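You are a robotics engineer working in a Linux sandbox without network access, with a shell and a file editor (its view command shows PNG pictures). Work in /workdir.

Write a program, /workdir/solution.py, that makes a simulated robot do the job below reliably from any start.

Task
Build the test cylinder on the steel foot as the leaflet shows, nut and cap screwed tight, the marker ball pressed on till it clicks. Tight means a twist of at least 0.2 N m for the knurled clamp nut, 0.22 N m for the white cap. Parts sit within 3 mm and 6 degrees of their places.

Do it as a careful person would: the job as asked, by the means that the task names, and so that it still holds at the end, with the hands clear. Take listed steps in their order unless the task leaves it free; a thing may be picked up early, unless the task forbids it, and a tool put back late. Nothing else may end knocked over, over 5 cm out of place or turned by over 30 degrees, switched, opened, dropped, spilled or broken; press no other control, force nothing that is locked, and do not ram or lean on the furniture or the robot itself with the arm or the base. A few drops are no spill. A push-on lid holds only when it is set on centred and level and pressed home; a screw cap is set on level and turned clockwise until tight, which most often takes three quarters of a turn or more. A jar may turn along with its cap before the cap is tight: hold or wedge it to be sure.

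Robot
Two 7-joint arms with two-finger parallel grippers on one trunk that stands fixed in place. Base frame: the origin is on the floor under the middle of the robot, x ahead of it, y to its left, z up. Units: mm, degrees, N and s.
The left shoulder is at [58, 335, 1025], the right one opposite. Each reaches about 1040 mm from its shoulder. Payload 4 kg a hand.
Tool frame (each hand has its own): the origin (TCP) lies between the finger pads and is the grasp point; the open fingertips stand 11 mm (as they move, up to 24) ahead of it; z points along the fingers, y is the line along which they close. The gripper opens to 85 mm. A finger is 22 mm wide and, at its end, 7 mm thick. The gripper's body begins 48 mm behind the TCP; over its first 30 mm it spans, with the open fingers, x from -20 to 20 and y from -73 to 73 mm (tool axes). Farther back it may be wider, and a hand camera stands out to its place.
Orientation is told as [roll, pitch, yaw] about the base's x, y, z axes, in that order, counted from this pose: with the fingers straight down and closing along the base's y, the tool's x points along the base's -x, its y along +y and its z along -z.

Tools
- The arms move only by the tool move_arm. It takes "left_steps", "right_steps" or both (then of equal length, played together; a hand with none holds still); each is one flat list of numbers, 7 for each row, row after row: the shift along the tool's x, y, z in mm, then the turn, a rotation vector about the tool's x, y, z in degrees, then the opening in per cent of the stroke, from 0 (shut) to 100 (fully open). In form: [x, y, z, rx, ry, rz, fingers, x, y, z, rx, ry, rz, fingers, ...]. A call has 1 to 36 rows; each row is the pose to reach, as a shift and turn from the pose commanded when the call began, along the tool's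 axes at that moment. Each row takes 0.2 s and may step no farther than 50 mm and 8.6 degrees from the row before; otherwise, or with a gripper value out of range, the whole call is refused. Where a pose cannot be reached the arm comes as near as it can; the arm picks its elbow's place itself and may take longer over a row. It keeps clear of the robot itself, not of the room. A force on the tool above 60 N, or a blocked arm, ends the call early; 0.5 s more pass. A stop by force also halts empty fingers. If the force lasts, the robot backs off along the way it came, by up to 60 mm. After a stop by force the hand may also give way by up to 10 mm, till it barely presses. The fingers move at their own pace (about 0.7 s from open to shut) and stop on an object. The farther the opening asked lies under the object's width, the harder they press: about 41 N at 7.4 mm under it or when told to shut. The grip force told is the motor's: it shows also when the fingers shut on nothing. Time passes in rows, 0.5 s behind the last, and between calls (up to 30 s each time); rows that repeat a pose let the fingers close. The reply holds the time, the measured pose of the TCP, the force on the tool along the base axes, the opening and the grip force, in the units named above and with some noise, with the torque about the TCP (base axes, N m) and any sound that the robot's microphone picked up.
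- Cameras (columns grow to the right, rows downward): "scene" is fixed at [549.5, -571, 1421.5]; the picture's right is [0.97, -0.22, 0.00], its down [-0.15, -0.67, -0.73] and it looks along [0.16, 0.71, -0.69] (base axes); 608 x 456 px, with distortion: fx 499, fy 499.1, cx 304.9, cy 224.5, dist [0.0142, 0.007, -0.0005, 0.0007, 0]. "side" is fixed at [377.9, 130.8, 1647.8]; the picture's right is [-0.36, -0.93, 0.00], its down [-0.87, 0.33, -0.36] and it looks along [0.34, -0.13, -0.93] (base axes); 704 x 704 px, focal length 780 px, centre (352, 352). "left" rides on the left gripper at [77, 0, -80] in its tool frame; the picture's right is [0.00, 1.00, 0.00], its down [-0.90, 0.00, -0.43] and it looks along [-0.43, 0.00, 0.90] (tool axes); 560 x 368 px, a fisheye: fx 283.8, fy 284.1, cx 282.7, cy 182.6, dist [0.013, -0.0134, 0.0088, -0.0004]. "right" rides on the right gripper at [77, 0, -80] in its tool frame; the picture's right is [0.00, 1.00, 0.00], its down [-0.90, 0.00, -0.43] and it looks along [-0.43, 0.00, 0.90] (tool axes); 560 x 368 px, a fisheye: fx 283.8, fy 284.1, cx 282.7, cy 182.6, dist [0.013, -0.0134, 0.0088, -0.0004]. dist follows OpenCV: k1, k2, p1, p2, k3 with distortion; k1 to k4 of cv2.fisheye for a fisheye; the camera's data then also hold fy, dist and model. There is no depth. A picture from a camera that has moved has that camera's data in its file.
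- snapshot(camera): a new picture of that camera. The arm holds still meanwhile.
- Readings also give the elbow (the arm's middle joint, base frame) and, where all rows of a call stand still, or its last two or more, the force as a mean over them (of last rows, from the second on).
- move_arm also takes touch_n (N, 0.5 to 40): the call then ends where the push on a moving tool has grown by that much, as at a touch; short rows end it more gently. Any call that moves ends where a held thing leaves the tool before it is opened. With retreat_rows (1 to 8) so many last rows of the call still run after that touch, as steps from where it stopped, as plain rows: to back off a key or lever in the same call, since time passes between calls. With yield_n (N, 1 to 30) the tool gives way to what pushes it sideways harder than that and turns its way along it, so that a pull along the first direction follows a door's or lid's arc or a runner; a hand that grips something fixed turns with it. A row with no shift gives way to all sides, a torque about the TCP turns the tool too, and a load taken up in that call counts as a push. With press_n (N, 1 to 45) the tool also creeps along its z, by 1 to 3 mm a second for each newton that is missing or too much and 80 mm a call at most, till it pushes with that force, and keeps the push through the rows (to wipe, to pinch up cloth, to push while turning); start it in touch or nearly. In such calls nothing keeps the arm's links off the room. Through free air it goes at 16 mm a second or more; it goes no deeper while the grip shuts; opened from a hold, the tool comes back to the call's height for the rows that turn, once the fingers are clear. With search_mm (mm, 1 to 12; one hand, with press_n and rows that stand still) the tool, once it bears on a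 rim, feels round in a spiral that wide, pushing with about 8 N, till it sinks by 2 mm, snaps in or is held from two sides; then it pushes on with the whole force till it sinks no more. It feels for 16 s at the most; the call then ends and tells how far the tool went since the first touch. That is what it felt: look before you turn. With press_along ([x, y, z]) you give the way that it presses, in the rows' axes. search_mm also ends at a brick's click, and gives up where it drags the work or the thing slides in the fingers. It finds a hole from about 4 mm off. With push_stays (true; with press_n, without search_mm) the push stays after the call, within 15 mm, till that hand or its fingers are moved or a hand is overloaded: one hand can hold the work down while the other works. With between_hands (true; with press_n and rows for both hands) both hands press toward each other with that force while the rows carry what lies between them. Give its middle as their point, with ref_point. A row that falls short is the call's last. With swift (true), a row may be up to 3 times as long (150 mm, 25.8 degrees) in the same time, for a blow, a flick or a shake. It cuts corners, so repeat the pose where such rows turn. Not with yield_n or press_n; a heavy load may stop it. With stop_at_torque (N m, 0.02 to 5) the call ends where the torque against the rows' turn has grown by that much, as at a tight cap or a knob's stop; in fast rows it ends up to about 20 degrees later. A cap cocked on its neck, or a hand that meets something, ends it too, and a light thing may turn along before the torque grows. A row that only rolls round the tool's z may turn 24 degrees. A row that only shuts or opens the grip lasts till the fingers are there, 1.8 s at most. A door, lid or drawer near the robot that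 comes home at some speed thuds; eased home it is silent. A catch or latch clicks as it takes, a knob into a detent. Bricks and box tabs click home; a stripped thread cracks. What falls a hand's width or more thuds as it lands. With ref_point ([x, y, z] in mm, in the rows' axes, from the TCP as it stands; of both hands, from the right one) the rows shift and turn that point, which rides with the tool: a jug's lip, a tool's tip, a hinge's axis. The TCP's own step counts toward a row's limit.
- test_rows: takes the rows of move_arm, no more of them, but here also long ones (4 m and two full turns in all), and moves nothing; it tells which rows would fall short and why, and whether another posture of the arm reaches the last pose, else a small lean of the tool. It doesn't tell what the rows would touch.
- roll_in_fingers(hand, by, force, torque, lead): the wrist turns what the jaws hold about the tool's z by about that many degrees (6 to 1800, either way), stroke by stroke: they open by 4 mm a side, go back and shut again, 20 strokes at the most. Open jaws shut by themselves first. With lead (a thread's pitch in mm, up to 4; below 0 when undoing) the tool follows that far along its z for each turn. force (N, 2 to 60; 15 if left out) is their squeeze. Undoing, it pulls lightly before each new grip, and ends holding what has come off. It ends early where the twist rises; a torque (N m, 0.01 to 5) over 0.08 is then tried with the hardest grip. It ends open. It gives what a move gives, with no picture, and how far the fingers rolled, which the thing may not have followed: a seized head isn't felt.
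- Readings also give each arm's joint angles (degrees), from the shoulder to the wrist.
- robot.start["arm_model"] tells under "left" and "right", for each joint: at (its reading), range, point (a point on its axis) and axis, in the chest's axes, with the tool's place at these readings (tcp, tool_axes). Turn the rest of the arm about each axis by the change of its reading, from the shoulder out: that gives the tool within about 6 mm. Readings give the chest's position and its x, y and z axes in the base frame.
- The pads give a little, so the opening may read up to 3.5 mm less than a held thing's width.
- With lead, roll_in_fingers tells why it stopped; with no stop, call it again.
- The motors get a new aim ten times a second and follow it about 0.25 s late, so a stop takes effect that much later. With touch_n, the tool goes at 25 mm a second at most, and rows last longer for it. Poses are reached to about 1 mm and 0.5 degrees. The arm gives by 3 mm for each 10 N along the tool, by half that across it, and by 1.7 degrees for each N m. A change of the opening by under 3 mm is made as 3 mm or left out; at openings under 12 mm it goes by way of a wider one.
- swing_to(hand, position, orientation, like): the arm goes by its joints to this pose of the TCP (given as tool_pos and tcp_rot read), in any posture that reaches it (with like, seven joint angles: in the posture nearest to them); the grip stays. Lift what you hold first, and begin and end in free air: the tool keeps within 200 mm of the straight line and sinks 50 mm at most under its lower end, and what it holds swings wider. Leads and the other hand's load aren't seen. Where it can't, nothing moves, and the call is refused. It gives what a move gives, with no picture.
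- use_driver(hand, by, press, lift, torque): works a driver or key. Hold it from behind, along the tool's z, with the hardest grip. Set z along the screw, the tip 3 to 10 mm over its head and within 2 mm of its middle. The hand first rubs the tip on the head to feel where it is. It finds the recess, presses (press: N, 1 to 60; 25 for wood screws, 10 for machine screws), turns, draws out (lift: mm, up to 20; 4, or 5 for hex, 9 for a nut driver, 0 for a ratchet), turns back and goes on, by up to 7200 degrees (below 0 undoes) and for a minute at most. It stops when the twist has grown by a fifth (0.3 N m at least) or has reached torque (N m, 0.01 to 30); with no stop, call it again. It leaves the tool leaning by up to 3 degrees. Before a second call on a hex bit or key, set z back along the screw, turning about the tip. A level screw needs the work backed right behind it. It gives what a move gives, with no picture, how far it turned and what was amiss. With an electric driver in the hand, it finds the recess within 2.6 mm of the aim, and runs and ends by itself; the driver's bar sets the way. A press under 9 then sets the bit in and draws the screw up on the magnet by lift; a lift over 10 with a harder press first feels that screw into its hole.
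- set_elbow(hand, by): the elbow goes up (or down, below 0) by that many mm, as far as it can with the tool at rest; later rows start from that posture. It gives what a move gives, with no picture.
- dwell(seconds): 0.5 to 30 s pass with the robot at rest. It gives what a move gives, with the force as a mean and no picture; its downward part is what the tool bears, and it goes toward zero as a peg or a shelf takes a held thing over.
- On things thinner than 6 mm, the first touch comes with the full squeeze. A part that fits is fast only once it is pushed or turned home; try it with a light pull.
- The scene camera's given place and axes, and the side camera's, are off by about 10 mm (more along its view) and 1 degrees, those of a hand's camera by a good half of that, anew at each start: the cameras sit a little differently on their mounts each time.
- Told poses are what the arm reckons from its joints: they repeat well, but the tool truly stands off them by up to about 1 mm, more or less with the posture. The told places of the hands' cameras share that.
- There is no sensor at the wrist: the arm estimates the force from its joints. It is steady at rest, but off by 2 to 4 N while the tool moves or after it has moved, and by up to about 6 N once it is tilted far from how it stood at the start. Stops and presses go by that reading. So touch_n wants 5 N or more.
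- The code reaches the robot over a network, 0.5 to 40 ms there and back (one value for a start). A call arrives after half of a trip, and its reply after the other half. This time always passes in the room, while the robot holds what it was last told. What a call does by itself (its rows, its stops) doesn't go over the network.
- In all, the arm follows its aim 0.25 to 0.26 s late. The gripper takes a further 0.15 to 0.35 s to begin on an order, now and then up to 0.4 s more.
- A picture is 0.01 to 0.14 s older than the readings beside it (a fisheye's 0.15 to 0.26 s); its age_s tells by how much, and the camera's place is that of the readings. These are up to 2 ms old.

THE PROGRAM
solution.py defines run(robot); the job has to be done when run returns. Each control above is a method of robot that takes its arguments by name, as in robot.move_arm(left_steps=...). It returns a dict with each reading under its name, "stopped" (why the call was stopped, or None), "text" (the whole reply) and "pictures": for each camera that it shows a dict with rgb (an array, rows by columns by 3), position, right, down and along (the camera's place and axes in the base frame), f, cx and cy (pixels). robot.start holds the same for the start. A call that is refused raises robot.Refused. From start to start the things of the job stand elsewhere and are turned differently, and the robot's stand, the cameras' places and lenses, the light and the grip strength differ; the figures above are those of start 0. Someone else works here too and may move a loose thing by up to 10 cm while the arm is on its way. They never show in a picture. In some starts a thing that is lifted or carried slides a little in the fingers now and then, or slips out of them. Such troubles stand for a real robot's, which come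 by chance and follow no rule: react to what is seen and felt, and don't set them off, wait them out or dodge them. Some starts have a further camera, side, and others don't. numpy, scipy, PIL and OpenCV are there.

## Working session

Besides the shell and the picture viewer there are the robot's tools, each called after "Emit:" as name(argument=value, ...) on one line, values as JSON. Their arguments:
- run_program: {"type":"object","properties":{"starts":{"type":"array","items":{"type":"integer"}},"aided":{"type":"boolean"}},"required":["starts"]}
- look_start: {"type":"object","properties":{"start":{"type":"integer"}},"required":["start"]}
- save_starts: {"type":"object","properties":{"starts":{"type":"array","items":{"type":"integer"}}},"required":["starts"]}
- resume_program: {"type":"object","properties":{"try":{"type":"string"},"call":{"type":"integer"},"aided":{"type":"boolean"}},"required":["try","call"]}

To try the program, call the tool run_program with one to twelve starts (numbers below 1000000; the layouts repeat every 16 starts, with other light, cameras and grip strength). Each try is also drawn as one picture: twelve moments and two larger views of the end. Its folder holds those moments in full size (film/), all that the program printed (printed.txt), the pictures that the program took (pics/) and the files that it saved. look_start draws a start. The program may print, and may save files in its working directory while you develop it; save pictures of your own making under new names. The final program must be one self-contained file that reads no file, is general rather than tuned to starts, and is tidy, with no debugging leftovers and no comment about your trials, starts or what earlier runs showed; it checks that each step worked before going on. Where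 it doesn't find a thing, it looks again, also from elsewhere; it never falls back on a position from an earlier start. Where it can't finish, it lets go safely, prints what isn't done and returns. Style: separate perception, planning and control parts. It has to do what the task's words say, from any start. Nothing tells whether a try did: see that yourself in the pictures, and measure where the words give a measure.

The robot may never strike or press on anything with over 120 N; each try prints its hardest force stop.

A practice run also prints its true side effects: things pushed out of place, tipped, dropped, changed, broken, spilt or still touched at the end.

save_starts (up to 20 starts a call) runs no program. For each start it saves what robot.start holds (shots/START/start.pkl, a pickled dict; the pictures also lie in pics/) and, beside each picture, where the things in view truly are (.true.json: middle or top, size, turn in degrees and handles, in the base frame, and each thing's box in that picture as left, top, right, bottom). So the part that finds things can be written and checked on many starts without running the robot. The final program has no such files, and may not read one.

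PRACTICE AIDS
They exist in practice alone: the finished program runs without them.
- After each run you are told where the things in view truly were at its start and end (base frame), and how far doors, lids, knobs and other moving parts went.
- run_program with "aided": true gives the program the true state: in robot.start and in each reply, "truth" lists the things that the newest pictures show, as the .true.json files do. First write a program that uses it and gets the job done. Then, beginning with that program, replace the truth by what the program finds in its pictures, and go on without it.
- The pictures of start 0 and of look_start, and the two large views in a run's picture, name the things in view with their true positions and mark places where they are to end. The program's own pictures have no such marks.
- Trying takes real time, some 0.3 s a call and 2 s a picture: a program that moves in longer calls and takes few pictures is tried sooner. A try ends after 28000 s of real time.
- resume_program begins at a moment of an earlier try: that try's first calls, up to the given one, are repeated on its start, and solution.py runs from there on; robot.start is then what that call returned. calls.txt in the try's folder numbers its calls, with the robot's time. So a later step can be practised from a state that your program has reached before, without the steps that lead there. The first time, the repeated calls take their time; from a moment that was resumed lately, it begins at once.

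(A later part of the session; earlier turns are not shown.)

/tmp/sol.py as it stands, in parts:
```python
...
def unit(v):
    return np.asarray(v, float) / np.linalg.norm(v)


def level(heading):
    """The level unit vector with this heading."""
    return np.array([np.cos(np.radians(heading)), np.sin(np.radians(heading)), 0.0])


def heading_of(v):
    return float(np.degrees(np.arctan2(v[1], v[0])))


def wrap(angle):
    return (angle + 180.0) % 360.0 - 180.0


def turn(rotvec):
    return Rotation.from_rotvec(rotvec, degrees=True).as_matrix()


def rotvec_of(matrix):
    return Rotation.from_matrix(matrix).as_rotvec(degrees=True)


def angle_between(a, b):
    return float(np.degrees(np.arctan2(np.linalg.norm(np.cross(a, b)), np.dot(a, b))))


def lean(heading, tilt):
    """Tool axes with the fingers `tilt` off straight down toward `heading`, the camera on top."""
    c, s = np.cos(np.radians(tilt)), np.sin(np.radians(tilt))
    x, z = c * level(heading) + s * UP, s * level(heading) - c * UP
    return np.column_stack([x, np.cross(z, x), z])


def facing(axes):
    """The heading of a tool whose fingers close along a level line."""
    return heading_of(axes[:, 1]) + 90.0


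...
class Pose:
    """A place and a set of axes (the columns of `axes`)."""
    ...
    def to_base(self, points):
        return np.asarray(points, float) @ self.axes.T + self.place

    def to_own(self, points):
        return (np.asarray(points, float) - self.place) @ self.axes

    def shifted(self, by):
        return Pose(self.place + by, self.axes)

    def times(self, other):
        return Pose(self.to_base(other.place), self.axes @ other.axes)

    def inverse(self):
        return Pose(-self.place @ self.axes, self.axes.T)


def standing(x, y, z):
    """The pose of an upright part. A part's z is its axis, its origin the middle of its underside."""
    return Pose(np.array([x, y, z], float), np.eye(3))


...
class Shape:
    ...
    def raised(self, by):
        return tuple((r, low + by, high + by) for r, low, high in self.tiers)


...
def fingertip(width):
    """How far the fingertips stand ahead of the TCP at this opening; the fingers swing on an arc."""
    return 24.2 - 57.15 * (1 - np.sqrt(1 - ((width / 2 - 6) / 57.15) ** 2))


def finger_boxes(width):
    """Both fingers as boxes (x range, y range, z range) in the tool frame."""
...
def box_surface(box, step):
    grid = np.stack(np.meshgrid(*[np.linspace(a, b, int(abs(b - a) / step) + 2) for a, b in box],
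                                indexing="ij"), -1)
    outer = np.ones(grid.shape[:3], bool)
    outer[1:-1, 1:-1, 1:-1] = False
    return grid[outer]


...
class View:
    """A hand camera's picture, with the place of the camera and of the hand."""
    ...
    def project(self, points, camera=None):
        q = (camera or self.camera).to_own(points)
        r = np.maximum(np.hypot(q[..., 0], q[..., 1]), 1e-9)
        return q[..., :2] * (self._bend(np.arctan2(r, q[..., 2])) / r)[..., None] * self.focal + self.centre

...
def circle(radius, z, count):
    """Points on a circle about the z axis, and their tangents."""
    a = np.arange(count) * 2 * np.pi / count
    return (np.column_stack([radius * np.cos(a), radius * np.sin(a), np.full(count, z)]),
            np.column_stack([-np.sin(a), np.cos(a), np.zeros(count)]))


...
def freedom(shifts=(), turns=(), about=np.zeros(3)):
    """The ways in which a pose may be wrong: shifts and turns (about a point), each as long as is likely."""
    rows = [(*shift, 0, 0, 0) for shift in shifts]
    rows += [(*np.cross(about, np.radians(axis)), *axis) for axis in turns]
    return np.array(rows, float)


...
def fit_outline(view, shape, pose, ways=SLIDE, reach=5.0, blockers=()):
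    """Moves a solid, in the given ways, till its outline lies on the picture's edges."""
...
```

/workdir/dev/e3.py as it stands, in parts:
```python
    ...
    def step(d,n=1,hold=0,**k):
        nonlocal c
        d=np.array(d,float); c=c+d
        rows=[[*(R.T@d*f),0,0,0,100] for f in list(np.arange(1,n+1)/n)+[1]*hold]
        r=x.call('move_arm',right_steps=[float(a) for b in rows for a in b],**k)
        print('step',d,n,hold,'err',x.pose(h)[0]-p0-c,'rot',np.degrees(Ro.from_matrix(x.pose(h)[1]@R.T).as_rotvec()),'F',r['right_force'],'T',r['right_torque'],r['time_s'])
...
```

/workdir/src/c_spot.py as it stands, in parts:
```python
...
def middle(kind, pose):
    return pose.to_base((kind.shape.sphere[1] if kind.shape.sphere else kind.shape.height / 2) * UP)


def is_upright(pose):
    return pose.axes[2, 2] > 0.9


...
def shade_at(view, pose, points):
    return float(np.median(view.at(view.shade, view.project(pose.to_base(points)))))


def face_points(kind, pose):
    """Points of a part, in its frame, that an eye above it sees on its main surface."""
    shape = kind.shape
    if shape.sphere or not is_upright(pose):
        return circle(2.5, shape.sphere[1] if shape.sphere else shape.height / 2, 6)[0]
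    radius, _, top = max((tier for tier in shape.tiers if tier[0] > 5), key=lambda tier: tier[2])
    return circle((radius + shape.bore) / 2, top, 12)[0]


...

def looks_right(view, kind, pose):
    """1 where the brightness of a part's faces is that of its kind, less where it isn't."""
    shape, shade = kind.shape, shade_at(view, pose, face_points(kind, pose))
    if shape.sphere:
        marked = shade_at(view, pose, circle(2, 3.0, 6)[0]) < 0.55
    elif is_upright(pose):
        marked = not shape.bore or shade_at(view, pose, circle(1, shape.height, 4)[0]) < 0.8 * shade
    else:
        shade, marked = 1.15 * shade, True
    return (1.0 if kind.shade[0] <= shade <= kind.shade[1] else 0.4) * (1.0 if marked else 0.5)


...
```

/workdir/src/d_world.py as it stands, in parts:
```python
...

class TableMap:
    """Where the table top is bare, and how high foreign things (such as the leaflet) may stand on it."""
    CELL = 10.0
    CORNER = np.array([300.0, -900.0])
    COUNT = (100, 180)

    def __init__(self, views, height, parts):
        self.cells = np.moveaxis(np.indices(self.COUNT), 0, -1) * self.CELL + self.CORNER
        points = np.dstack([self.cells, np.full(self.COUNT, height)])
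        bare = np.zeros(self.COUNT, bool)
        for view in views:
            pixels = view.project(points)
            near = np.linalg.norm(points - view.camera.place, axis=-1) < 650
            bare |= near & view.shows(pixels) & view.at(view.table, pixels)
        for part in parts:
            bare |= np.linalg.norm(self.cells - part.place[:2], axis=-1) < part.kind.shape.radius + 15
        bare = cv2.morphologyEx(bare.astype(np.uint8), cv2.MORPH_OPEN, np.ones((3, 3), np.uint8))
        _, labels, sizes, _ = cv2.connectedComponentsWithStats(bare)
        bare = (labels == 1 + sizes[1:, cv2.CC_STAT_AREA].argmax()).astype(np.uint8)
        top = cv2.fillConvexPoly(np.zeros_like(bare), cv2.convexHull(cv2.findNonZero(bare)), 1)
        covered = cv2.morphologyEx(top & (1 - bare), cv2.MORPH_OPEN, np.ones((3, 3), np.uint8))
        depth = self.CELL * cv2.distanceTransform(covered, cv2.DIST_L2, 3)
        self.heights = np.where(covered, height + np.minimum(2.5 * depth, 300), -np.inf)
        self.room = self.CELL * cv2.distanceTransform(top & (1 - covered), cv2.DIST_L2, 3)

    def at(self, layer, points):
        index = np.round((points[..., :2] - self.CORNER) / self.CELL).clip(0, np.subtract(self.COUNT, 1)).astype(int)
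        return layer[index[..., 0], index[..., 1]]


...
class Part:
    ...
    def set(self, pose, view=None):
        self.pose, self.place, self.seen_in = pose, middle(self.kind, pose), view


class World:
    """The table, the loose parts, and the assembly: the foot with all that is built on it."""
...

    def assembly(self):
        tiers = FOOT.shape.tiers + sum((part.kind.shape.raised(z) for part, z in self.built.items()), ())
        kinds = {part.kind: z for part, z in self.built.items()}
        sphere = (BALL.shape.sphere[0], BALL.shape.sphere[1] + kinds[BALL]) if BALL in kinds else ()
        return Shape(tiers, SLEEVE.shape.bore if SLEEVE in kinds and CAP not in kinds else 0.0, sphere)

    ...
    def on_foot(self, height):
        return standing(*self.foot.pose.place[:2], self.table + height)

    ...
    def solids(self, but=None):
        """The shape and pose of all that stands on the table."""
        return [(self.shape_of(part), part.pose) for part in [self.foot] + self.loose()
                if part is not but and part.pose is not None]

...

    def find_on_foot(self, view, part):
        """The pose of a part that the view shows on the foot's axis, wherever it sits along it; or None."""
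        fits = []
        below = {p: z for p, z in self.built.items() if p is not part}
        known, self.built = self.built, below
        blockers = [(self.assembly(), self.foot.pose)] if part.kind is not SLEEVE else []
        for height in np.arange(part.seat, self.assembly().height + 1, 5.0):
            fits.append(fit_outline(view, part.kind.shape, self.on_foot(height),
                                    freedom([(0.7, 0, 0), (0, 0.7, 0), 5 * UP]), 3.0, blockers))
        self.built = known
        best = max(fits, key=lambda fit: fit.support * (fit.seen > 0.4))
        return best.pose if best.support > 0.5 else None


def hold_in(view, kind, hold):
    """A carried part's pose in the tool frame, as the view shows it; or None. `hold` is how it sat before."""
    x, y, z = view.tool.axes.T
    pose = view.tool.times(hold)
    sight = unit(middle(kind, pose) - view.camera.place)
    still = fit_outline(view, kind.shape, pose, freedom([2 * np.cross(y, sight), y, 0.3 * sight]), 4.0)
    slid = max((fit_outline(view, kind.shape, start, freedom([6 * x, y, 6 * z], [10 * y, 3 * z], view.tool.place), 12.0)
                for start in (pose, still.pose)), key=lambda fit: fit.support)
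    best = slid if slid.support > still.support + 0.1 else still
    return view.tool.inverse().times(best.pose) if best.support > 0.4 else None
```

```bash
cd /workdir; python3 - <<'E'
p='/workdir/src/d_world.py'; s=open(p).read()
s=s[:s.index("    def find_on_foot")]+'''    def find_on_foot(self, view, part):
        """The pose of a part that the view shows on the assembly, wherever it sits along the axis; or None."""
        below = self.assembly(but=part)
        blockers = [] if part.kind is SLEEVE else [(below, self.foot.pose)]
        ways = freedom([(0.7, 0, 0), (0, 0.7, 0), 5 * UP])
        fits = [fit_outline(view, part.kind.shape, self.on_foot(height), ways, 3.0, blockers)
                for height in np.arange(part.seat, below.height + 1, 5.0)]
        fits = [fit for fit in fits if fit.seen > 0.4 and fit.support > 0.5 and has_colour(view, part.kind, fit.pose)]
        return max(fits, key=lambda fit: fit.support).pose if fits else None

    def sight_past(self, view, in_hand):
        """Refines the assembly's place on what shows of it through and around the part that is held over it."""
        fit = fit_outline(view, self.assembly(), self.foot.pose, freedom([(1, 0, 0), (0, 1, 0)]), 3.0, in_hand)
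        if fit.support > 0.5:
            self.foot.set(fit.pose, view)


def hold_in(view, kind, hold):
    """A carried part's pose in the tool frame, as the view shows it; or None. `hold` is how it sat before."""
    x, y, z = view.tool.axes.T
    pose = view.tool.times(hold)
    sight = unit(middle(kind, pose) - view.camera.place)
    still = fit_outline(view, kind.shape, pose, freedom([2 * np.cross(y, sight), y, 0.1 * sight]), 4.0)
    ways = freedom([6 * x, y, 6 * z], [10 * y, 3 * z], middle(kind, pose))
    slid = max((fit_outline(view, kind.shape, pose.shifted(depth * sight), ways, reach)
                for depth, reach in ((0, 4.0), (0, 16.0), (10, 16.0))), key=lambda fit: fit.support)
    slid.pose = slid.pose.shifted(-ROUNDING * sight)
    has_slid = (np.linalg.norm(middle(kind, slid.pose) - middle(kind, still.pose)) > 2.5
                or angle_between(slid.pose.axes[:, 2], pose.axes[:, 2]) > 3)
    best = slid if has_slid and slid.support > still.support + 0.05 else still
    return view.tool.inverse().times(best.pose) if best.support > 0.4 else None


'''
s=s.replace('''    def assembly(self):
        tiers = FOOT.shape.tiers + sum((part.kind.shape.raised(z) for part, z in self.built.items()), ())
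        kinds = {part.kind: z for part, z in self.built.items()}
''','''    def assembly(self, but=None):
        built = [(part.kind, z) for part, z in self.built.items() if part is not but]
        tiers, kinds = FOOT.shape.tiers + sum((kind.shape.raised(z) for kind, z in built), ()), dict(built)
''')
s=s.replace('''class TableMap:''','''ROUNDING = 2.0      # their rounded edges make held parts look this much farther than they are


class TableMap:''')
open(p,'w').write(s)
p='/workdir/src/c_spot.py'; s=open(p).read()
s=s.replace('''def looks_right(''','''def has_colour(view, kind, pose):
    points = face_points(kind, pose)
    pixels = view.project(pose.to_base(points))
    return (np.mean(view.at(view.hues[kind.hue], pixels)) > 0.5
            and 0.8 * kind.shade[0] <= shade_at(view, pose, points) <= 1.3 * kind.shade[1])


def looks_right(''')
s=s.replace('''    return circle((radius + shape.bore) / 2, top, 12)[0]''','''    return circle((radius + shape.bore) / 2, top, 12)[0]''')
open(p,'w').write(s)
E
cat > src/e_plan.py <<'E'
# ======================================================================================
# Planning
# ======================================================================================

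UPPER_ARM, FOREARM, HAND_LENGTH = 420.8, 314.4, 309.5
HOVER = 100.0       # the hand stops and looks this high over a grasp
HOLDER_TILT = 62.0  # the hand that holds the foot leans this far, to keep under the one that screws


@lru_cache(maxsize=None)
def hand_points(opening):
    """Points on the hand, its cameras and the wrist, in the tool frame."""
    boxes = finger_boxes(opening) + [((-57, -30), (-22, 22), (-112, -74)), ((66, 97), (-11, 11), (-105, -75)),
                                     ((35, 74), (-46, 46), (-157, -130))]
    wrist = [circle(38 if z > -240 else 48, z, 16)[0] for z in range(-75, -360, -18)]
    return np.vstack([box_surface(box, 11) for box in boxes] + wrist)


def load_points(kind, hold):
    """Points on a held part, in the tool frame."""
    shape = kind.shape
    heights = np.linspace(0, shape.height, int(shape.height / 20) + 2)
    return hold.to_base(np.vstack([circle(shape.radius, z, 12)[0] for z in heights]))


class Obstacles:
    """All that stands on the table, as upright columns, and the map of the foreign things."""

    def __init__(self, world, but=None):
        self.map, self.table = world.map, world.table
        columns = []
        for shape, pose in world.solids(but):
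            if is_upright(pose):
                tiers = shape.tiers + (((shape.sphere[0], 0, shape.height),) if shape.sphere else ())
                columns += [(*pose.place[:2], radius, pose.place[2] + top) for radius, _, top in tiers]
            else:
                columns += [(*pose.to_base(z * UP)[:2], shape.radius + 1, world.table + 2 * shape.radius)
                            for z in np.linspace(0, shape.height, int(shape.height / 12) + 2)]
        self.columns = np.array(columns).reshape(-1, 4)

    def gap(self, points):
        """The least room between these points and the obstacles."""
        aside = np.hypot(points[:, :1] - self.columns[:, 0], points[:, 1:2] - self.columns[:, 1]) - self.columns[:, 2]
        above = points[:, 2:] - self.columns[:, 3]
        gap = np.where((aside > 0) & (above > 0), np.hypot(aside, above), np.maximum(aside, above)).min(initial=999)
        return min(gap, (points[:, 2] - self.map.at(self.map.heights, points)).min()) if self.map else gap


class Reach:
    """What one arm reaches."""

    def __init__(self, side, shoulder):
        self.side, self.shoulder = side, shoulder

    def bearing(self, place):
        return heading_of(place - self.shoulder)

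    def margin(self, *tools):
        """How far these tool poses lie, at least, inside the arm's reach and the wrist's range."""
        margins = []
        for tool in tools:
            to_wrist = tool.place - HAND_LENGTH * tool.axes[:, 2] - self.shoulder
            span = np.linalg.norm(to_wrist)
            along = to_wrist / span
            drop = np.arccos(np.clip((span ** 2 + FOREARM ** 2 - UPPER_ARM ** 2) / (2 * span * FOREARM), -1, 1))
            forearm = np.cos(drop) * along - np.sin(drop) * unit(UP - along[2] * along)
            margins += [span - 285, 727 - span, 3 * (115 - angle_between(forearm, tool.axes[:, 2]))]
        return min(margins)

    def worth(self, tools, obstacles=None, points=None):
        """How good a series of tool poses is, of which the first is the lowest; -inf if it won't do."""
        margin = self.margin(*tools)
        if margin < 0:
            return -np.inf
        gap = obstacles.gap(tools[0].to_base(points)) if obstacles else 20.0
        skew = abs(wrap(facing(tools[0].axes) - self.bearing(tools[0].place)))
        return min(gap, 20.0) + min(margin, 50.0) / 5 - skew / 10 if gap > 2.5 else -np.inf

    def headings(self, place, spread=90):
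        return self.bearing(place) + np.arange(-spread, spread + 1, 7.5)

    def station(self):
        """Where the hand waits, clear of the table and of the other arm."""
        sign = SIDES[self.side]
        return Pose(self.shoulder + (330.0, 200.0 * sign, 50.0), lean(25 * sign, 25))


def best_of(options):
    """The option of the highest worth, from (worth, option) pairs; None if none will do."""
    worth, option = max(options, key=lambda pair: pair[0], default=(-np.inf, None))
    return option if np.isfinite(worth) else None


def grip_on(kind, heading, tilt):
    """The tool's pose in a part's frame. The pads' low corner lies on the axis, so the bore stays free."""
    axes, tip = lean(heading, tilt), fingertip(kind.width)
    if kind.shape.sphere:
        return Pose(kind.shape.sphere[1] * UP - axes @ (0.0, 0.0, tip - 10.0), axes)
    return Pose(kind.grip_height * UP - axes @ (-11.0, 0.0, tip), axes)


def carrying(hold, place, heading):
    """The tool pose, with this heading, in which a held part stands upright at `place`."""
    axis = hold.axes[:, 2]
    across = unit(np.array([0.0, 1.0, 0.0]) - axis[1] * axis)
    wanted = level(heading - 90)
    axes = np.column_stack([np.cross(wanted, UP), wanted, UP]) @ np.array([np.cross(across, axis), across, axis])
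    return Pose(place - axes @ hold.place, axes)


def viewpoint(world, heading, kind=None, hold=None):
    """The tool pose from which the assembly shows beyond the fingers, and beyond a part that they hold."""
    axes = lean(heading, 45)
    lowest = ((hand_points(60) if kind is None else load_points(kind, hold)) @ axes.T)[:, 2].min()
    short = 75.0 if kind is None else 170.0 if kind is SLEEVE else 110.0
    place = world.foot.pose.place - short * level(heading)
    return Pose(np.array([place[0], place[1], world.top() + 20 - lowest]), axes)


def plan_delivery(world, reach, part, hold):
    """The worth of the best heading from which this arm can set a held part on the assembly, and that heading."""
    obstacles, points = Obstacles(world, but=world.foot), hand_points(part.kind.width + 16)
    seat = world.on_foot(part.rest).place
    over = np.array([seat[0], seat[1], world.top() + 10])
    return max((reach.worth([carrying(hold, seat, heading), carrying(hold, over, heading),
                             viewpoint(world, heading, part.kind, hold)], obstacles, points), heading)
               for heading in reach.headings(seat, 75))


@dataclass
class Grasp:
    side: str
    tool: Pose
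    hold: Pose          # the part's pose in the tool frame
    opening: float
    delivers: bool      # whether it can be set on the assembly from this grasp, by this arm


def grips_on(kind, pose, reach, delivering):
    """Tool poses that take a part, each with the part's pose as it counts for that grip, and a penalty."""
    if is_upright(pose):
        tilts = (45, 54, 62) if delivering else (45, 62, 20, -25)
        for tilt in tilts:
            for heading in reach.headings(pose.place, 90 if tilt > 40 else 180):
                yield pose.times(grip_on(kind, heading, tilt)), pose, abs(tilt - 45) / 4
        return
    flipped = pose.times(Pose(kind.shape.height * UP, np.diag([1.0, -1.0, -1.0])))
    for end_up in (pose, flipped) if kind.reversible else (pose,):
        for tilt in (90 - BALL_SLANT, 68, 55) if kind is BALL else (62, 50):
            yield end_up.times(grip_on(kind, heading_of(-end_up.axes[2]), tilt)), end_up, (90 - tilt) / 4


def plan_grasp(world, reaches, part, favoured):
    """The best grasp on a loose part: if possible one from which it can be set on without a regrasp."""
    obstacles = Obstacles(world, but=part)
    for delivering in (True, False):
        for spare in (18, 9):
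            options, opening = [], part.kind.width + spare
            for reach in reaches:
                deliveries = {}
                for tool, pose, penalty in grips_on(part.kind, part.pose, reach, delivering):
                    hold = tool.inverse().times(pose)
                    worth = reach.worth([tool, tool.shifted(HOVER * UP)], obstacles, hand_points(opening))
                    if tool.to_base(hand_points(part.kind.width))[:, 2].min() < world.table + 0.5:
                        continue
                    if delivering and np.isfinite(worth):
                        if penalty not in deliveries:
                            deliveries[penalty] = plan_delivery(world, reach, part, hold)[0]
                        worth += deliveries[penalty] / 2
                    options.append((worth - penalty + 5 * (reach.side == favoured),
                                    Grasp(reach.side, tool, hold, opening, delivering)))
            if best_of(options):
                return best_of(options)
    return None


def plan_set_down(world, reach, kind, hold, near):
    """A tool pose that stands a held part on a bare spot of the table, close to `near`."""
    obstacles, table_map = Obstacles(world), world.map
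    spots = table_map.cells[::2, ::2][table_map.room[::2, ::2] > 70]
    spots = np.column_stack([spots, np.full(len(spots), world.table)])
    for spot in spots[np.argsort(np.linalg.norm(spots[:, :2] - near[:2], axis=1))]:
        tall = obstacles.gap(spot[None] + 100 * UP)
        if obstacles.gap(spot[None]) > kind.shape.radius + 35 and tall > 90:
            tools = [carrying(hold, spot, heading) for heading in reach.headings(spot, 180)[::2]]
            tool = best_of((reach.worth([tool, tool.shifted(HOVER * UP)], obstacles, hand_points(kind.width + 18)),
                            tool) for tool in tools)
            if tool:
                return tool
    return None


def screwing_pose(world, part, reach):
    """The tool pose, straight down, that takes a nut or cap on the assembly by its rim."""
    height = world.built[part] + part.kind.thread.grip_height + fingertip(part.kind.width)
    place = world.on_foot(height).place
    return Pose(place, lean(reach.bearing(place), 0))


def plan_holding(world, reach):
    """The tool pose in which this arm holds the foot by its base."""
    obstacles = Obstacles(world, but=world.foot)
    tools = [world.foot.pose.times(grip_on(FOOT, heading, HOLDER_TILT))
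             for heading in reach.headings(world.foot.place, 75)]
    return best_of((reach.worth([tool, tool.shifted(2 * HOVER * UP)], obstacles, hand_points(76)), tool)
                   for tool in tools)


def plan_look(world, reach, place):
    """The worth of the best tool pose from which the camera shows the table around `place`, and that pose."""
    options = []
    for tilt, short in ((20, 60.0), (45, 170.0)):
        for heading in reach.headings(place, 60)[::2]:
            tool = Pose(np.array([*(place[:2] - short * level(heading)[:2]), world.table + 235]), lean(heading, tilt))
            options.append((reach.worth([tool], Obstacles(world), hand_points(FULL_OPENING)) - tilt / 10, tool))
    return max(options, key=lambda option: option[0])


def search_places(world, around):
    """Places on the table to look at, the nearest to `around` first."""
    grid = [np.array([x, y, world.table]) for x in (580.0, 800.0) for y in np.arange(-480.0, 481.0, 240.0)]
    if around is None:
        return grid[::-1]
    near = [around + 110 * level(heading) for heading in (180, 60, -60)]
    return [around] + near + sorted(grid, key=lambda place: np.linalg.norm(place - around))


def between(start, goal, swing, step):
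    """The poses on the straight way to a goal, at most a row's shift and turn apart.

    `swing` is the change of heading, which may be the long way round.
    """
    rest = rotvec_of((turn(swing * UP) @ start.axes).T @ goal.axes)
    count = max(np.linalg.norm(goal.place - start.place) / step, np.hypot(1.1 * swing, 1.5 * np.linalg.norm(rest)) / 8.3)
    count = max(1, int(np.ceil(count)))
    return [Pose(start.place + share * (goal.place - start.place), turn(share * swing * UP) @ start.axes @ turn(share * rest))
            for share in np.arange(1, count + 1) / count]


def plan_way(obstacles, reach, points, start, goal, swing):
    """The poses of a way from one tool pose to another: straight if that is clear, else over the top."""
    def room(tool):
        placed = tool.to_base(points)
        return min(obstacles.gap(placed), placed[:, 2].min() - obstacles.table)

    enough = min(30.0, room(start), room(goal)) - 2
    options = []
    for height in [0.0] + list(obstacles.table + np.arange(150.0, 400.0, 35.0)):
        up, across = (tool.shifted(max(0.0, height - tool.place[2]) * UP) for tool in (start, goal))
        checked = between(up, across, swing, 20.0)
        worth = min(min(map(room, checked)) - enough, 0.0) + min(reach.margin(*checked) + 10, 0.0) / 3
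        way = between(up, across, swing, 45.0)
        if up.place[2] > start.place[2]:
            way = between(start, up, 0.0, 45.0) + way
        if across.place[2] > goal.place[2]:
            way = way + between(across, goal, 0.0, 40.0)
        if worth == 0:
            return way
        options.append((worth - height / 200, way))
    return best_of(options)


E
cat > src/f_arms.py <<'E'
# ======================================================================================
# Control
# ======================================================================================

class Trouble(Exception):
    """A step didn't work."""


class Slipped(Trouble):
    """The fingers lost what they held."""


class Arm:
    """One arm: its readings, its moves and its camera."""

    def __init__(self, rig, side):
        self.rig, self.side = rig, side
        chest = Pose(np.array(rig.reply["chest position"]), np.transpose(rig.reply["chest axes"]))
        self.reach = Reach(side, chest.to_base(rig.reply["arm_model"][side]["point"][1]))
        self.mount = NO_CORRECTION
        self.opening = FULL_OPENING
        self.held_width = None
        self.aim = self.pose        # rows count from the commanded pose, which no reading tells

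    def read(self, name):
        return self.rig.reply[f"{self.side}_{name}"]

    @property
    def pose(self):
        axes = Rotation.from_euler("xyz", self.read("tcp_rot"), degrees=True).as_matrix() @ np.diag([-1.0, 1.0, -1.0])
        return Pose(np.array(self.read("tool_pos")), axes)

    @property
    def winding(self):
        """How far the wrist is wound clockwise from the middle of its range."""
        joints = self.read("joint angles")
        return SIDES[self.side] * (joints[6] + joints[4] * np.cos(np.radians(joints[5])))

    def swing_toward(self, goal):
        """The change of heading that leads to a goal and leaves the wrist least wound."""
        direct = wrap(facing(goal.axes) - facing(self.aim.axes))
        by_shoulder = self.reach.bearing(goal.place) - self.reach.bearing(self.aim.place)
        return min((direct, direct - 360, direct + 360),
                   key=lambda swing: abs(self.winding - swing + by_shoulder) + abs(swing) / 20)

    def row(self, pose):
        return [*self.aim.to_own(pose.place), *rotvec_of(self.aim.axes.T @ pose.axes), self.opening / 0.85]

    def is_at(self, goal, shift=4.0, angle=3.0):
        return (np.linalg.norm(self.pose.place - goal.place) < shift
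                and np.linalg.norm(rotvec_of(self.pose.axes.T @ goal.axes)) < angle)

    def note_arrival(self, goal, touched):
        """Updates the estimate of the commanded pose after rows that led to `goal`."""
        way, miss = goal.place - self.aim.place, self.pose.place - goal.place
        if touched:
            self.aim = goal.shifted(unit(way) * (miss @ unit(way)))
        elif self.rig.reply["stopped"] or not self.is_at(goal):
            self.aim = self.pose
        else:
            trust = min(0.15 + np.linalg.norm(way) / 400, 0.7)
            self.aim = Pose(goal.place + trust * miss, goal.axes @ turn(0.3 * rotvec_of(goal.axes.T @ self.pose.axes)))

    def follow(self, poses, settle=0, touch=None):
        """Moves through poses that lie a row apart. Returns whether it ended at a touch."""
        poses = list(poses) + [poses[-1]] * settle
        options = {"touch_n": touch} if touch else {}
        while poses:
            count = 1
            while count < min(len(poses), 36) and np.linalg.norm(self.row(poses[count])[3:6]) < 150:
                count += 1
            stopped = self.rig.move({self: [self.row(pose) for pose in poses[:count]]}, **options)
            touched = bool(touch and stopped and "as was asked" in stopped)
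            self.note_arrival(poses[count - 1], touched)
            self.check_load(stopped and not touched)
            if touched:
                return True
            if stopped:
                raise Trouble(f"the {self.side} arm was stopped: {stopped}")
            poses = poses[count:]
        return False

    def check_load(self, wait):
        if self.held_width and wait:
            self.rig.move({self: [self.row(self.aim)] * 3})
        if self.held_width and self.read("width") < self.held_width - 5:
            self.held_width = None
            raise Slipped(f"the part slipped from the {self.side} hand")

    def straight(self, goal, step=30.0, settle=0, touch=None):
        return self.follow(between(self.aim, goal, wrap(facing(goal.axes) - facing(self.aim.axes)), step), settle, touch)

    def rise(self, by):
        self.straight(self.aim.shifted(by * UP))

    def feel_down(self, goal, force=7.0):
        """Goes slowly to a pose below. Returns whether it met something on the way."""
        return self.straight(goal, 5.0, touch=force)

    def grip(self, opening):
        self.opening, self.held_width = opening, None
        self.rig.move({self: [self.row(self.aim)]})

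    def roll(self, angle, sink=0.0):
        """Turns the hand clockwise about its own axis while it sinks along it."""
        count = int(np.ceil(abs(angle) / 24))
        rows = [[0, 0, sink * share, 0, 0, angle * share, self.opening / 0.85] for share in np.arange(1, count + 1) / count]
        stopped = self.rig.move({self: rows})
        goal = self.aim.times(Pose(sink * UP, turn(angle * UP)))
        self.aim = goal if not stopped and self.is_at(goal, 6.0, 8.0) else self.pose
        if stopped:
            raise Trouble(f"the {self.side} arm was stopped: {stopped}")

    def unwind(self):
        """Takes the arm, high over the table, into the posture that leaves the wrist the most room."""
        goal = self.aim
        sign = SIDES[self.side]
        like = [-sign * self.reach.bearing(goal.place), 40, 0, 90, 0, 20, 0]
        angles = Rotation.from_matrix(goal.axes @ np.diag([-1.0, 1.0, -1.0])).as_euler("xyz", degrees=True)
        try:
            self.rig.reply = self.rig.robot.swing_to(hand=self.side, position=goal.place.tolist(),
                                                     orientation=angles.tolist(), like=like)
        except self.rig.robot.Refused:
            return
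        self.aim = self.pose
        self.check_load(False)

    def picture(self):
        return self.rig.robot.snapshot(camera=self.side)["pictures"][self.side]

    def look(self):
        return View(self.picture(), self.side, self.pose, self.read("width"), self.mount)


class Rig:
    """The robot with its two arms and its latest readings."""

    def __init__(self, robot):
        self.robot, self.reply = robot, robot.start
        self.arms = {side: Arm(self, side) for side in SIDES}

    def other(self, arm):
        return next(other for other in self.arms.values() if other is not arm)

    def move(self, rows, **options):
        """Plays each arm's rows. Returns why the call was stopped, or None."""
        steps = {f"{arm.side}_steps": [round(float(x), 3) for row in own for x in row] for arm, own in rows.items()}
        self.reply = self.robot.move_arm(**steps, **options)
        return self.reply["stopped"]

    def move_both(self, goals):
        """Moves both hands straight to their goals at once, and lets them come to rest."""
        ways = {arm: between(arm.aim, goal, arm.swing_toward(goal), 45.0) for arm, goal in goals.items()}
        count = max(map(len, ways.values())) + 1
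        stopped = self.move({arm: [arm.row(pose) for pose in way + way[-1:] * (count - len(way))]
                             for arm, way in ways.items()})
        for arm, goal in goals.items():
            arm.note_arrival(goal, False)
        if stopped:
            raise Trouble(f"the arms were stopped: {stopped}")


E
cat > src/g_job.py <<'E'
# ---------- the job ----------

# The hands' poses for the first look round, for the left hand: x, y, height over the table, heading, tilt.
SURVEY = ((660, 240, 220, 0, 10), (610, 320, 200, -10, 45), (640, 130, 200, -30, 45), (720, 170, 240, 0, 45))
# Sideways shifts to try where a part catches on an edge.
NUDGES = [0 * UP] + [radius * level(heading + 30 * radius) for radius in (1, 2) for heading in (0, 180, 60, 240, 120, 300)]
STROKE = 290.0


class Builder:
    def __init__(self, robot):
        self.rig, self.world = Rig(robot), World()
        self.arm = None         # the arm at work; the other one waits at its station
        self.hold = None        # the carried part's pose in the tool frame
        self.holder = None      # the arm that holds the foot
        self.done = []

    def build(self):
        self.survey()
        for part in self.world.parts[1:]:
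            self.persist(self.mount, part, 6)
            if part.kind.thread:
                self.persist(self.tighten, part, 3)
            self.done.append(part)

    def persist(self, step, part, tries):
        for left in reversed(range(tries)):
            try:
                return step(part)
            except Trouble as trouble:
                print(f"{part.kind.name}: {trouble}")
                self.let_go()
                if not left:
                    raise

    # ----- getting about -----

    def use(self, arm):
        """Makes this the arm at work, after the other one has left the table."""
        if self.arm is not arm and self.arm is not None:
            self.park(self.arm)
        self.arm = arm
        return arm

    def park(self, arm):
        self.travel(arm, arm.reach.station(), settle=0)
        if abs(arm.read("joint angles")[4]) > 100:
            arm.unwind()

    def travel(self, arm, goal, opening=None, settle=1):
        """Takes the hand, clear of all things, to a pose in free air."""
        for again in (False, True):
            points = hand_points(round(max(arm.read("width"), opening or 0)))
            if self.world.carried:
                points = np.vstack([points, load_points(self.world.carried.kind, self.hold)])
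            arm.opening = opening or arm.opening
            obstacles = Obstacles(self.world)
            arm.follow(plan_way(obstacles, arm.reach, points, arm.aim, goal, arm.swing_toward(goal)), settle)
            if not arm.is_at(goal) and arm.is_at(goal, 30.0, 10.0):
                arm.straight(goal, settle=settle)
            if arm.is_at(goal):
                return
            if not again:
                high = Pose(arm.reach.shoulder + 560 * level(arm.reach.bearing(goal.place)) + 80 * UP,
                            lean(arm.reach.bearing(goal.place), 25))
                arm.follow(plan_way(obstacles, arm.reach, points, arm.aim, high, arm.swing_toward(high)))
                arm.unwind()
        raise Trouble(f"the {arm.side} arm fell short of a pose")

    def observe(self, arm):
        """Takes a picture and updates what is known, including how a carried part sits in the fingers."""
        view = arm.look()
        if self.world.carried:
            self.hold = hold_in(view, self.world.carried.kind, self.hold) or self.hold
        self.world.observe(view, self.in_hand(arm))
        return view

    def in_hand(self, arm):
        return [(self.world.carried.kind.shape, arm.pose.times(self.hold))] if self.world.carried else []

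    # ----- finding -----

    def survey(self):
        """Both hands look round; the pictures give the parts, the table and the cameras' mounts."""
        arms, views = list(self.rig.arms.values()), []

        def look_from(poses):
            self.rig.move_both(dict(zip(arms, poses)))
            views.extend(arm.look() for arm in arms)

        def mirrored(arm, x, y, height, heading, tilt):
            sign = SIDES[arm.side]
            return Pose(np.array([x, sign * y, NOMINAL_TABLE + height]), lean(sign * heading, tilt))

        for share in (0.0, 0.5):
            headings = [facing(arm.aim.axes) + share * arm.swing_toward(mirrored(arm, *SURVEY[0])) for arm in arms]
            look_from([mirrored(arm, 600, 240, 220, SIDES[arm.side] * heading, 0) for arm, heading in zip(arms, headings)])
        for pose in SURVEY:
            look_from([mirrored(arm, *pose) for arm in arms])
        self.rig.move_both({arm: arm.reach.station() for arm in arms})
        for side, mount in self.world.survey(views).items():
            self.rig.arms[side].mount = mount
        self.map_table(views)
        for part in self.world.lost():
            views += self.search(part)
            self.map_table(views)

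    def map_table(self, views):
        found = [part for part in self.world.parts if part.pose is not None]
        self.world.map = TableMap(views, self.world.table, found)

    def search(self, part):
        """Looks from place after place till a lost part is found. Returns the views that it took."""
        views = []
        for place in search_places(self.world, part.place):
            if part.pose is not None:
                break
            arms = [self.arm] if self.world.carried else self.rig.arms.values()
            looks = [(arm, *plan_look(self.world, arm.reach, place)) for arm in arms]
            choice = best_of((worth + 15 * (arm is self.arm), (arm, tool)) for arm, worth, tool in looks)
            if choice:
                arm = self.use(choice[0])
                self.travel(arm, choice[1], None if self.world.carried else FULL_OPENING)
                views.append(self.observe(arm))
        return views

    def locate(self, part):
        self.search(part)
        if part.pose is None:
            part.fell = True
            raise Trouble(f"the {part.kind.name} is nowhere to be seen")

    # ----- picking -----

    def choose_grasp(self, part):
        reaches = [arm.reach for arm in self.rig.arms.values()]
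        grasp = plan_grasp(self.world, reaches, part, self.arm and self.arm.side)
        if grasp is None:
            raise Trouble("no hand can get at it")
        return grasp

    def is_as_known(self, arm, part, within):
        """Looks, and tells whether the part is still where it was and all else is accounted for."""
        before, lost = part.place, self.world.lost()
        view = self.observe(arm)
        if part.seen_in is not view:
            part.pose = None
        return part.pose is not None and np.linalg.norm(part.place - before) < within and self.world.lost() == lost

    def approach(self, part):
        """Brings a hand down to just over its grasp on a part, looking as it goes. Returns that grasp."""
        for _ in range(8):
            self.locate(part)
            self.locate(self.world.foot)
            for other in self.world.lost():
                if other.seen_in is not False:
                    self.search(other)
                    other.seen_in = other.seen_in if other.pose is not None else False
            grasp = self.choose_grasp(part)
            arm = self.use(self.rig.arms[grasp.side])
            self.travel(arm, grasp.tool.shifted(HOVER * UP), grasp.opening)
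            if not self.is_as_known(arm, part, 8.0):
                continue
            grasp.tool = regrasp(grasp, part)
            if Obstacles(self.world, but=part).gap(grasp.tool.to_base(hand_points(grasp.opening))) < 1:
                continue
            arm.straight(grasp.tool.shifted(36 * UP), 25.0, settle=1)
            if self.is_as_known(arm, part, 5.0):
                grasp.tool = regrasp(grasp, part)
                return grasp
            arm.rise(HOVER - 36)
        raise Trouble("it doesn't stay where it was seen")

    def pick(self, part):
        grasp = self.approach(part)
        arm = self.arm
        if arm.feel_down(grasp.tool, 8.0):
            short = arm.pose.place[2] - grasp.tool.place[2]
            arm.rise(1.5 if short < 4 else HOVER - short)
            if short >= 4:
                raise Trouble("the fingers met something on their way down")
        arm.grip(0.0)
        if abs(arm.read("width") - part.kind.width + 0.4) > 2.5:
            arm.grip(grasp.opening)
            arm.rise(HOVER)
            raise Trouble(f"the fingers shut to {arm.read('width')} mm")
        pose = grasp.pose_of(part)
        hold = arm.pose.inverse().times(pose)
        self.hold = hold.shifted(-middle(part.kind, hold) * (0, 1, 0))
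        arm.held_width, self.world.carried, part.pose = part.kind.width, part, None
        on_assembly = np.linalg.norm(pose.place[:2] - self.world.foot.place[:2]) < 10
        arm.rise(self.world.top() + 20 - pose.place[2] if on_assembly else 60.0)
        return grasp

    def release(self):
        """Opens the fingers on a part that stands on something."""
        part, arm = self.world.carried, self.arm
        pose = arm.pose.times(self.hold)
        arm.grip(part.kind.width + 16)
        self.world.carried = None
        return pose

    def set_down(self, near):
        """Stands the carried part on a bare spot of the table."""
        part, arm = self.world.carried, self.arm
        tool = plan_set_down(self.world, arm.reach, part.kind, self.hold, near)
        if tool is None:
            raise Trouble("there is no room to set it down")
        self.travel(arm, tool.shifted(45 * UP))
        arm.feel_down(tool.shifted(-8 * UP))
        part.set(standing(*self.release().place[:2], self.world.table))
        arm.rise(HOVER)

    # ----- setting on -----

    def mount(self, part):
        """Fetches a part and sets it on the assembly."""
        world = self.world
        try:
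            if not self.pick(part).delivers:
                self.set_down(world.foot.place)
                if not self.pick(part).delivers:
                    raise Trouble("no arm can bring it to the foot")
            heading = self.line_up(part)
            self.lower(part, heading)
            self.release()
        except Slipped:
            part.place, part.fell = middle(part.kind, self.arm.pose.times(self.hold)), True
            world.carried = None
            if np.linalg.norm(part.place[:2] - world.foot.place[:2]) > 15:
                self.arm.rise(40.0)
                raise
            self.arm.grip(part.kind.width + 16)
        self.clear_assembly(self.arm)
        self.inspect(part, part.rest, 3.0)

    def line_up(self, part):
        """Brings the carried part onto the assembly's axis, just over its top. Returns the hand's heading."""
        world, arm = self.world, self.arm
        for _ in range(4):
            self.locate(world.foot)
            worth, heading = plan_delivery(world, arm.reach, part, self.hold)
            if not np.isfinite(worth):
                raise Trouble("the hand can't get to the foot with it")
            self.travel(arm, viewpoint(world, heading, part.kind, self.hold), settle=2)
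            if self.is_as_known(arm, world.foot, 10.0):
                break
        else:
            raise Trouble("the foot doesn't stay where it was seen")
        above = world.assembly().height
        arm.straight(carrying(self.hold, world.on_foot(above + 20).place, heading), 25.0)
        arm.straight(carrying(self.hold, world.on_foot(above + 8).place, heading), 6.0, settle=1)
        view = arm.look()
        self.hold = hold_in(view, part.kind, self.hold) or self.hold
        if part.kind.shape.bore:
            world.sight_past(view, self.in_hand(arm))
        return heading

    def lower(self, part, heading):
        """Lowers the carried part till it is home. Where it catches, it lifts and tries a little to the side."""
        world, arm = self.world, self.arm
        home = world.on_foot(part.rest).place
        force, slack = (17.0, 2.5) if part.kind is BALL else (7.0, 2.2 if part.kind is CAP else 5.0)
        for nudge in NUDGES:
            height = arm.aim.times(self.hold).place[2] - home[2]
            arm.straight(carrying(self.hold, home + nudge + height * UP, heading))
            touched = arm.feel_down(carrying(self.hold, home + nudge - (6 + force / 3) * UP, heading), force)
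            short = arm.pose.times(self.hold).place[2] - home[2]
            if not touched:
                raise Trouble("it met nothing where it should have come to rest")
            if "snap" in self.rig.reply["text"] or (short < slack and part.kind is not BALL):
                return
            if short < slack:
                force = 28.0
            arm.rise(5.0)
        raise Trouble("it doesn't go on")

    def clear_assembly(self, arm):
        """Raises a hand till it and its load are over the assembly's top."""
        points = hand_points(round(arm.read("width")))
        if self.world.carried:
            points = np.vstack([points, load_points(self.world.carried.kind, self.hold)])
        top = max(self.world.top(), self.world.table + 175) if not self.world.carried else self.world.top()
        by = top + 12 - arm.pose.to_base(points)[:, 2].min()
        if by > 0:
            arm.rise(by)

    def inspect(self, part, height, within):
        """Looks at the assembly, and raises unless the part sits on it at this height."""
        world, arm = self.world, self.arm
        world.built[part] = height
        views = [viewpoint(world, heading) for heading in arm.reach.headings(world.foot.place, 75)]
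        turned = [abs(wrap(facing(tool.axes) - facing(arm.aim.axes))) for tool in views]
        tool = best_of((arm.reach.worth([tool]) - angle / 5, tool) for tool, angle in zip(views, turned))
        self.travel(arm, tool, max(arm.opening, 50.0))
        pose = world.find_on_foot(self.observe(arm), part) if world.foot.pose is not None else None
        if pose is not None and abs(pose.place[2] - world.table - height) < within:
            return
        del world.built[part]
        part.pose, part.place, part.fell = pose, world.foot.place, pose is None
        raise Trouble("it isn't on the assembly" if pose is None else "it sits too high")

    # ----- screwing -----

    def tighten(self, part):
        """Screws the nut or the cap down with one hand while the other holds the foot."""
        world = self.world
        self.locate(world.foot)
        turner = max(self.rig.arms.values(), key=lambda arm: arm.reach.margin(screwing_pose(world, part, arm.reach)))
        self.hold_foot(self.use(self.rig.other(turner)))
        self.arm = turner
        self.straddle(part)
        twist = self.screw(part)
        self.let_go()
        pose = world.find_on_foot(self.side_view(), part)
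        print(f"{part.kind.name}: tightened with {twist:.2f} N m", pose and pose.place[2] - world.table - part.seat)

    def side_view(self):
        world, arm = self.world, self.arm
        tool = best_of((arm.reach.worth([tool]), tool) for tool in
                       (viewpoint(world, heading) for heading in arm.reach.headings(world.foot.place, 75)))
        self.travel(arm, tool, max(arm.opening, 50.0))
        return self.observe(arm)

    def hold_foot(self, arm):
        world = self.world
        for _ in range(4):
            self.locate(world.foot)
            self.use(arm)
            tool = plan_holding(world, arm.reach)
            if tool is None:
                raise Trouble("no hand can hold the foot")
            grip = world.foot.pose.inverse().times(tool)
            self.travel(arm, tool.shifted((world.assembly().height + 20) * UP - 30 * level(facing(tool.axes))), 76.0)
            if self.is_as_known(arm, world.foot, 8.0):
                break
        else:
            raise Trouble("the foot doesn't stay where it was seen")
        tool = world.foot.pose.times(grip)
        self.holder = arm
        arm.straight(tool.shifted(120 * UP - 10 * level(facing(tool.axes))), 25.0)
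        arm.straight(tool.shifted(40 * UP - 10 * level(facing(tool.axes))), 20.0)
        arm.straight(tool.shifted(30 * UP), 10.0)
        if arm.feel_down(tool, 8.0):
            if arm.pose.place[2] - tool.place[2] > 5:
                raise Trouble("the fingers met something on their way down")
            arm.rise(1.5)
        arm.grip(0.0)
        if abs(arm.read("width") - FOOT.width) > 3:
            raise Trouble("the hand didn't get hold of the foot")

    def straddle(self, part):
        """Brings the open fingers down on either side of the nut or the cap."""
        world, arm = self.world, self.arm
        tool = screwing_pose(world, part, arm.reach)
        above = tool.shifted(50 * UP)
        if arm.reach.margin(above) < 5:
            above = Pose(above.place, lean(facing(tool.axes), 8))
        self.travel(arm, above, max(part.kind.width + 16, 55.0), settle=2)
        if not self.is_as_known(arm, world.foot, 6.0):
            raise Trouble("the foot isn't where it was")
        tool = screwing_pose(world, part, arm.reach)
        arm.opening = part.kind.width + 10
        arm.straight(tool.shifted(20 * UP), 10.0)
        if arm.feel_down(tool, 8.0) and arm.pose.place[2] - tool.place[2] > 3:
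            raise Trouble("the fingers met something on their way down")

    def screw(self, part):
        """Turns stroke by stroke, till two strokes in a row end tight. Returns the twist."""
        world, arm, thread = self.world, self.arm, part.kind.thread
        angle, turned, twists = STROKE, 0.0, [0.0]
        arm.roll(-STROKE / 2)
        while True:
            arm.grip(part.kind.width - thread.squeeze)
            if abs(arm.read("width") - part.kind.width) > 3:
                raise Trouble("it isn't between the fingers")
            sink = min(thread.pitch * angle / 360, world.built[part] - part.seat)
            arm.roll(angle, sink)
            world.built[part] -= sink
            turned += angle
            loaded = arm.read("torque")[2] - self.holder.read("torque")[2]
            arm.grip(part.kind.width + 9)
            twists.append((loaded - arm.read("torque")[2] + self.holder.read("torque")[2]) / 2)
            is_tight = min(twists[-2:]) > thread.tight + 0.03
            if is_tight or turned > 360 * thread.travel / thread.pitch + 5 * STROKE:
                arm.roll(-STROKE / 2)
                if not is_tight:
                    raise Trouble("it doesn't get tight")
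                return float(np.mean(twists[-2:]))
            angle = 70.0 if twists[-1] > thread.tight + 0.03 else STROKE
            arm.roll(-angle)

    # ----- ending -----

    def let_go(self):
        """Leaves both hands empty and over the work, and all things standing safely."""
        world = self.world
        if self.holder:
            holder, self.holder = self.holder, None
            if self.arm is not holder:
                self.arm.grip(max(self.arm.opening, self.arm.read("width") + 9))
                self.clear_assembly(self.arm)
                self.park(self.arm)
            self.arm = holder
            holder.grip(76.0)
            holder.straight(holder.aim.shifted(30 * UP - 12 * level(facing(holder.aim.axes))), 15.0)
            self.clear_assembly(holder)
        elif world.carried:
            part = world.carried
            try:
                self.clear_assembly(self.arm)
                self.set_down(part.place)
            except Slipped:
                part.place, part.fell = middle(part.kind, self.arm.pose.times(self.hold)), True
                world.carried = None

    def finish(self):
        self.let_go()
        if self.arm:
            self.park(self.arm)


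def regrasp(grasp, part):
    return grasp.pose_of(part).times(grasp.hold.inverse())


def run(robot):
    builder = Builder(robot)
    try:
        builder.build()
    except (Trouble, robot.Refused) as trouble:
        print(f"Stopped: {trouble}")
    try:
        builder.finish()
    except (Trouble, robot.Refused) as trouble:
        print(f"The hands couldn't be taken clear: {trouble}")
    left = [part.kind.name for part in builder.world.parts[1:] if part not in builder.done]
    print("Not done: " + ", ".join(left) if left else "The test cylinder is built.")
E
```

```text
(no output)
```

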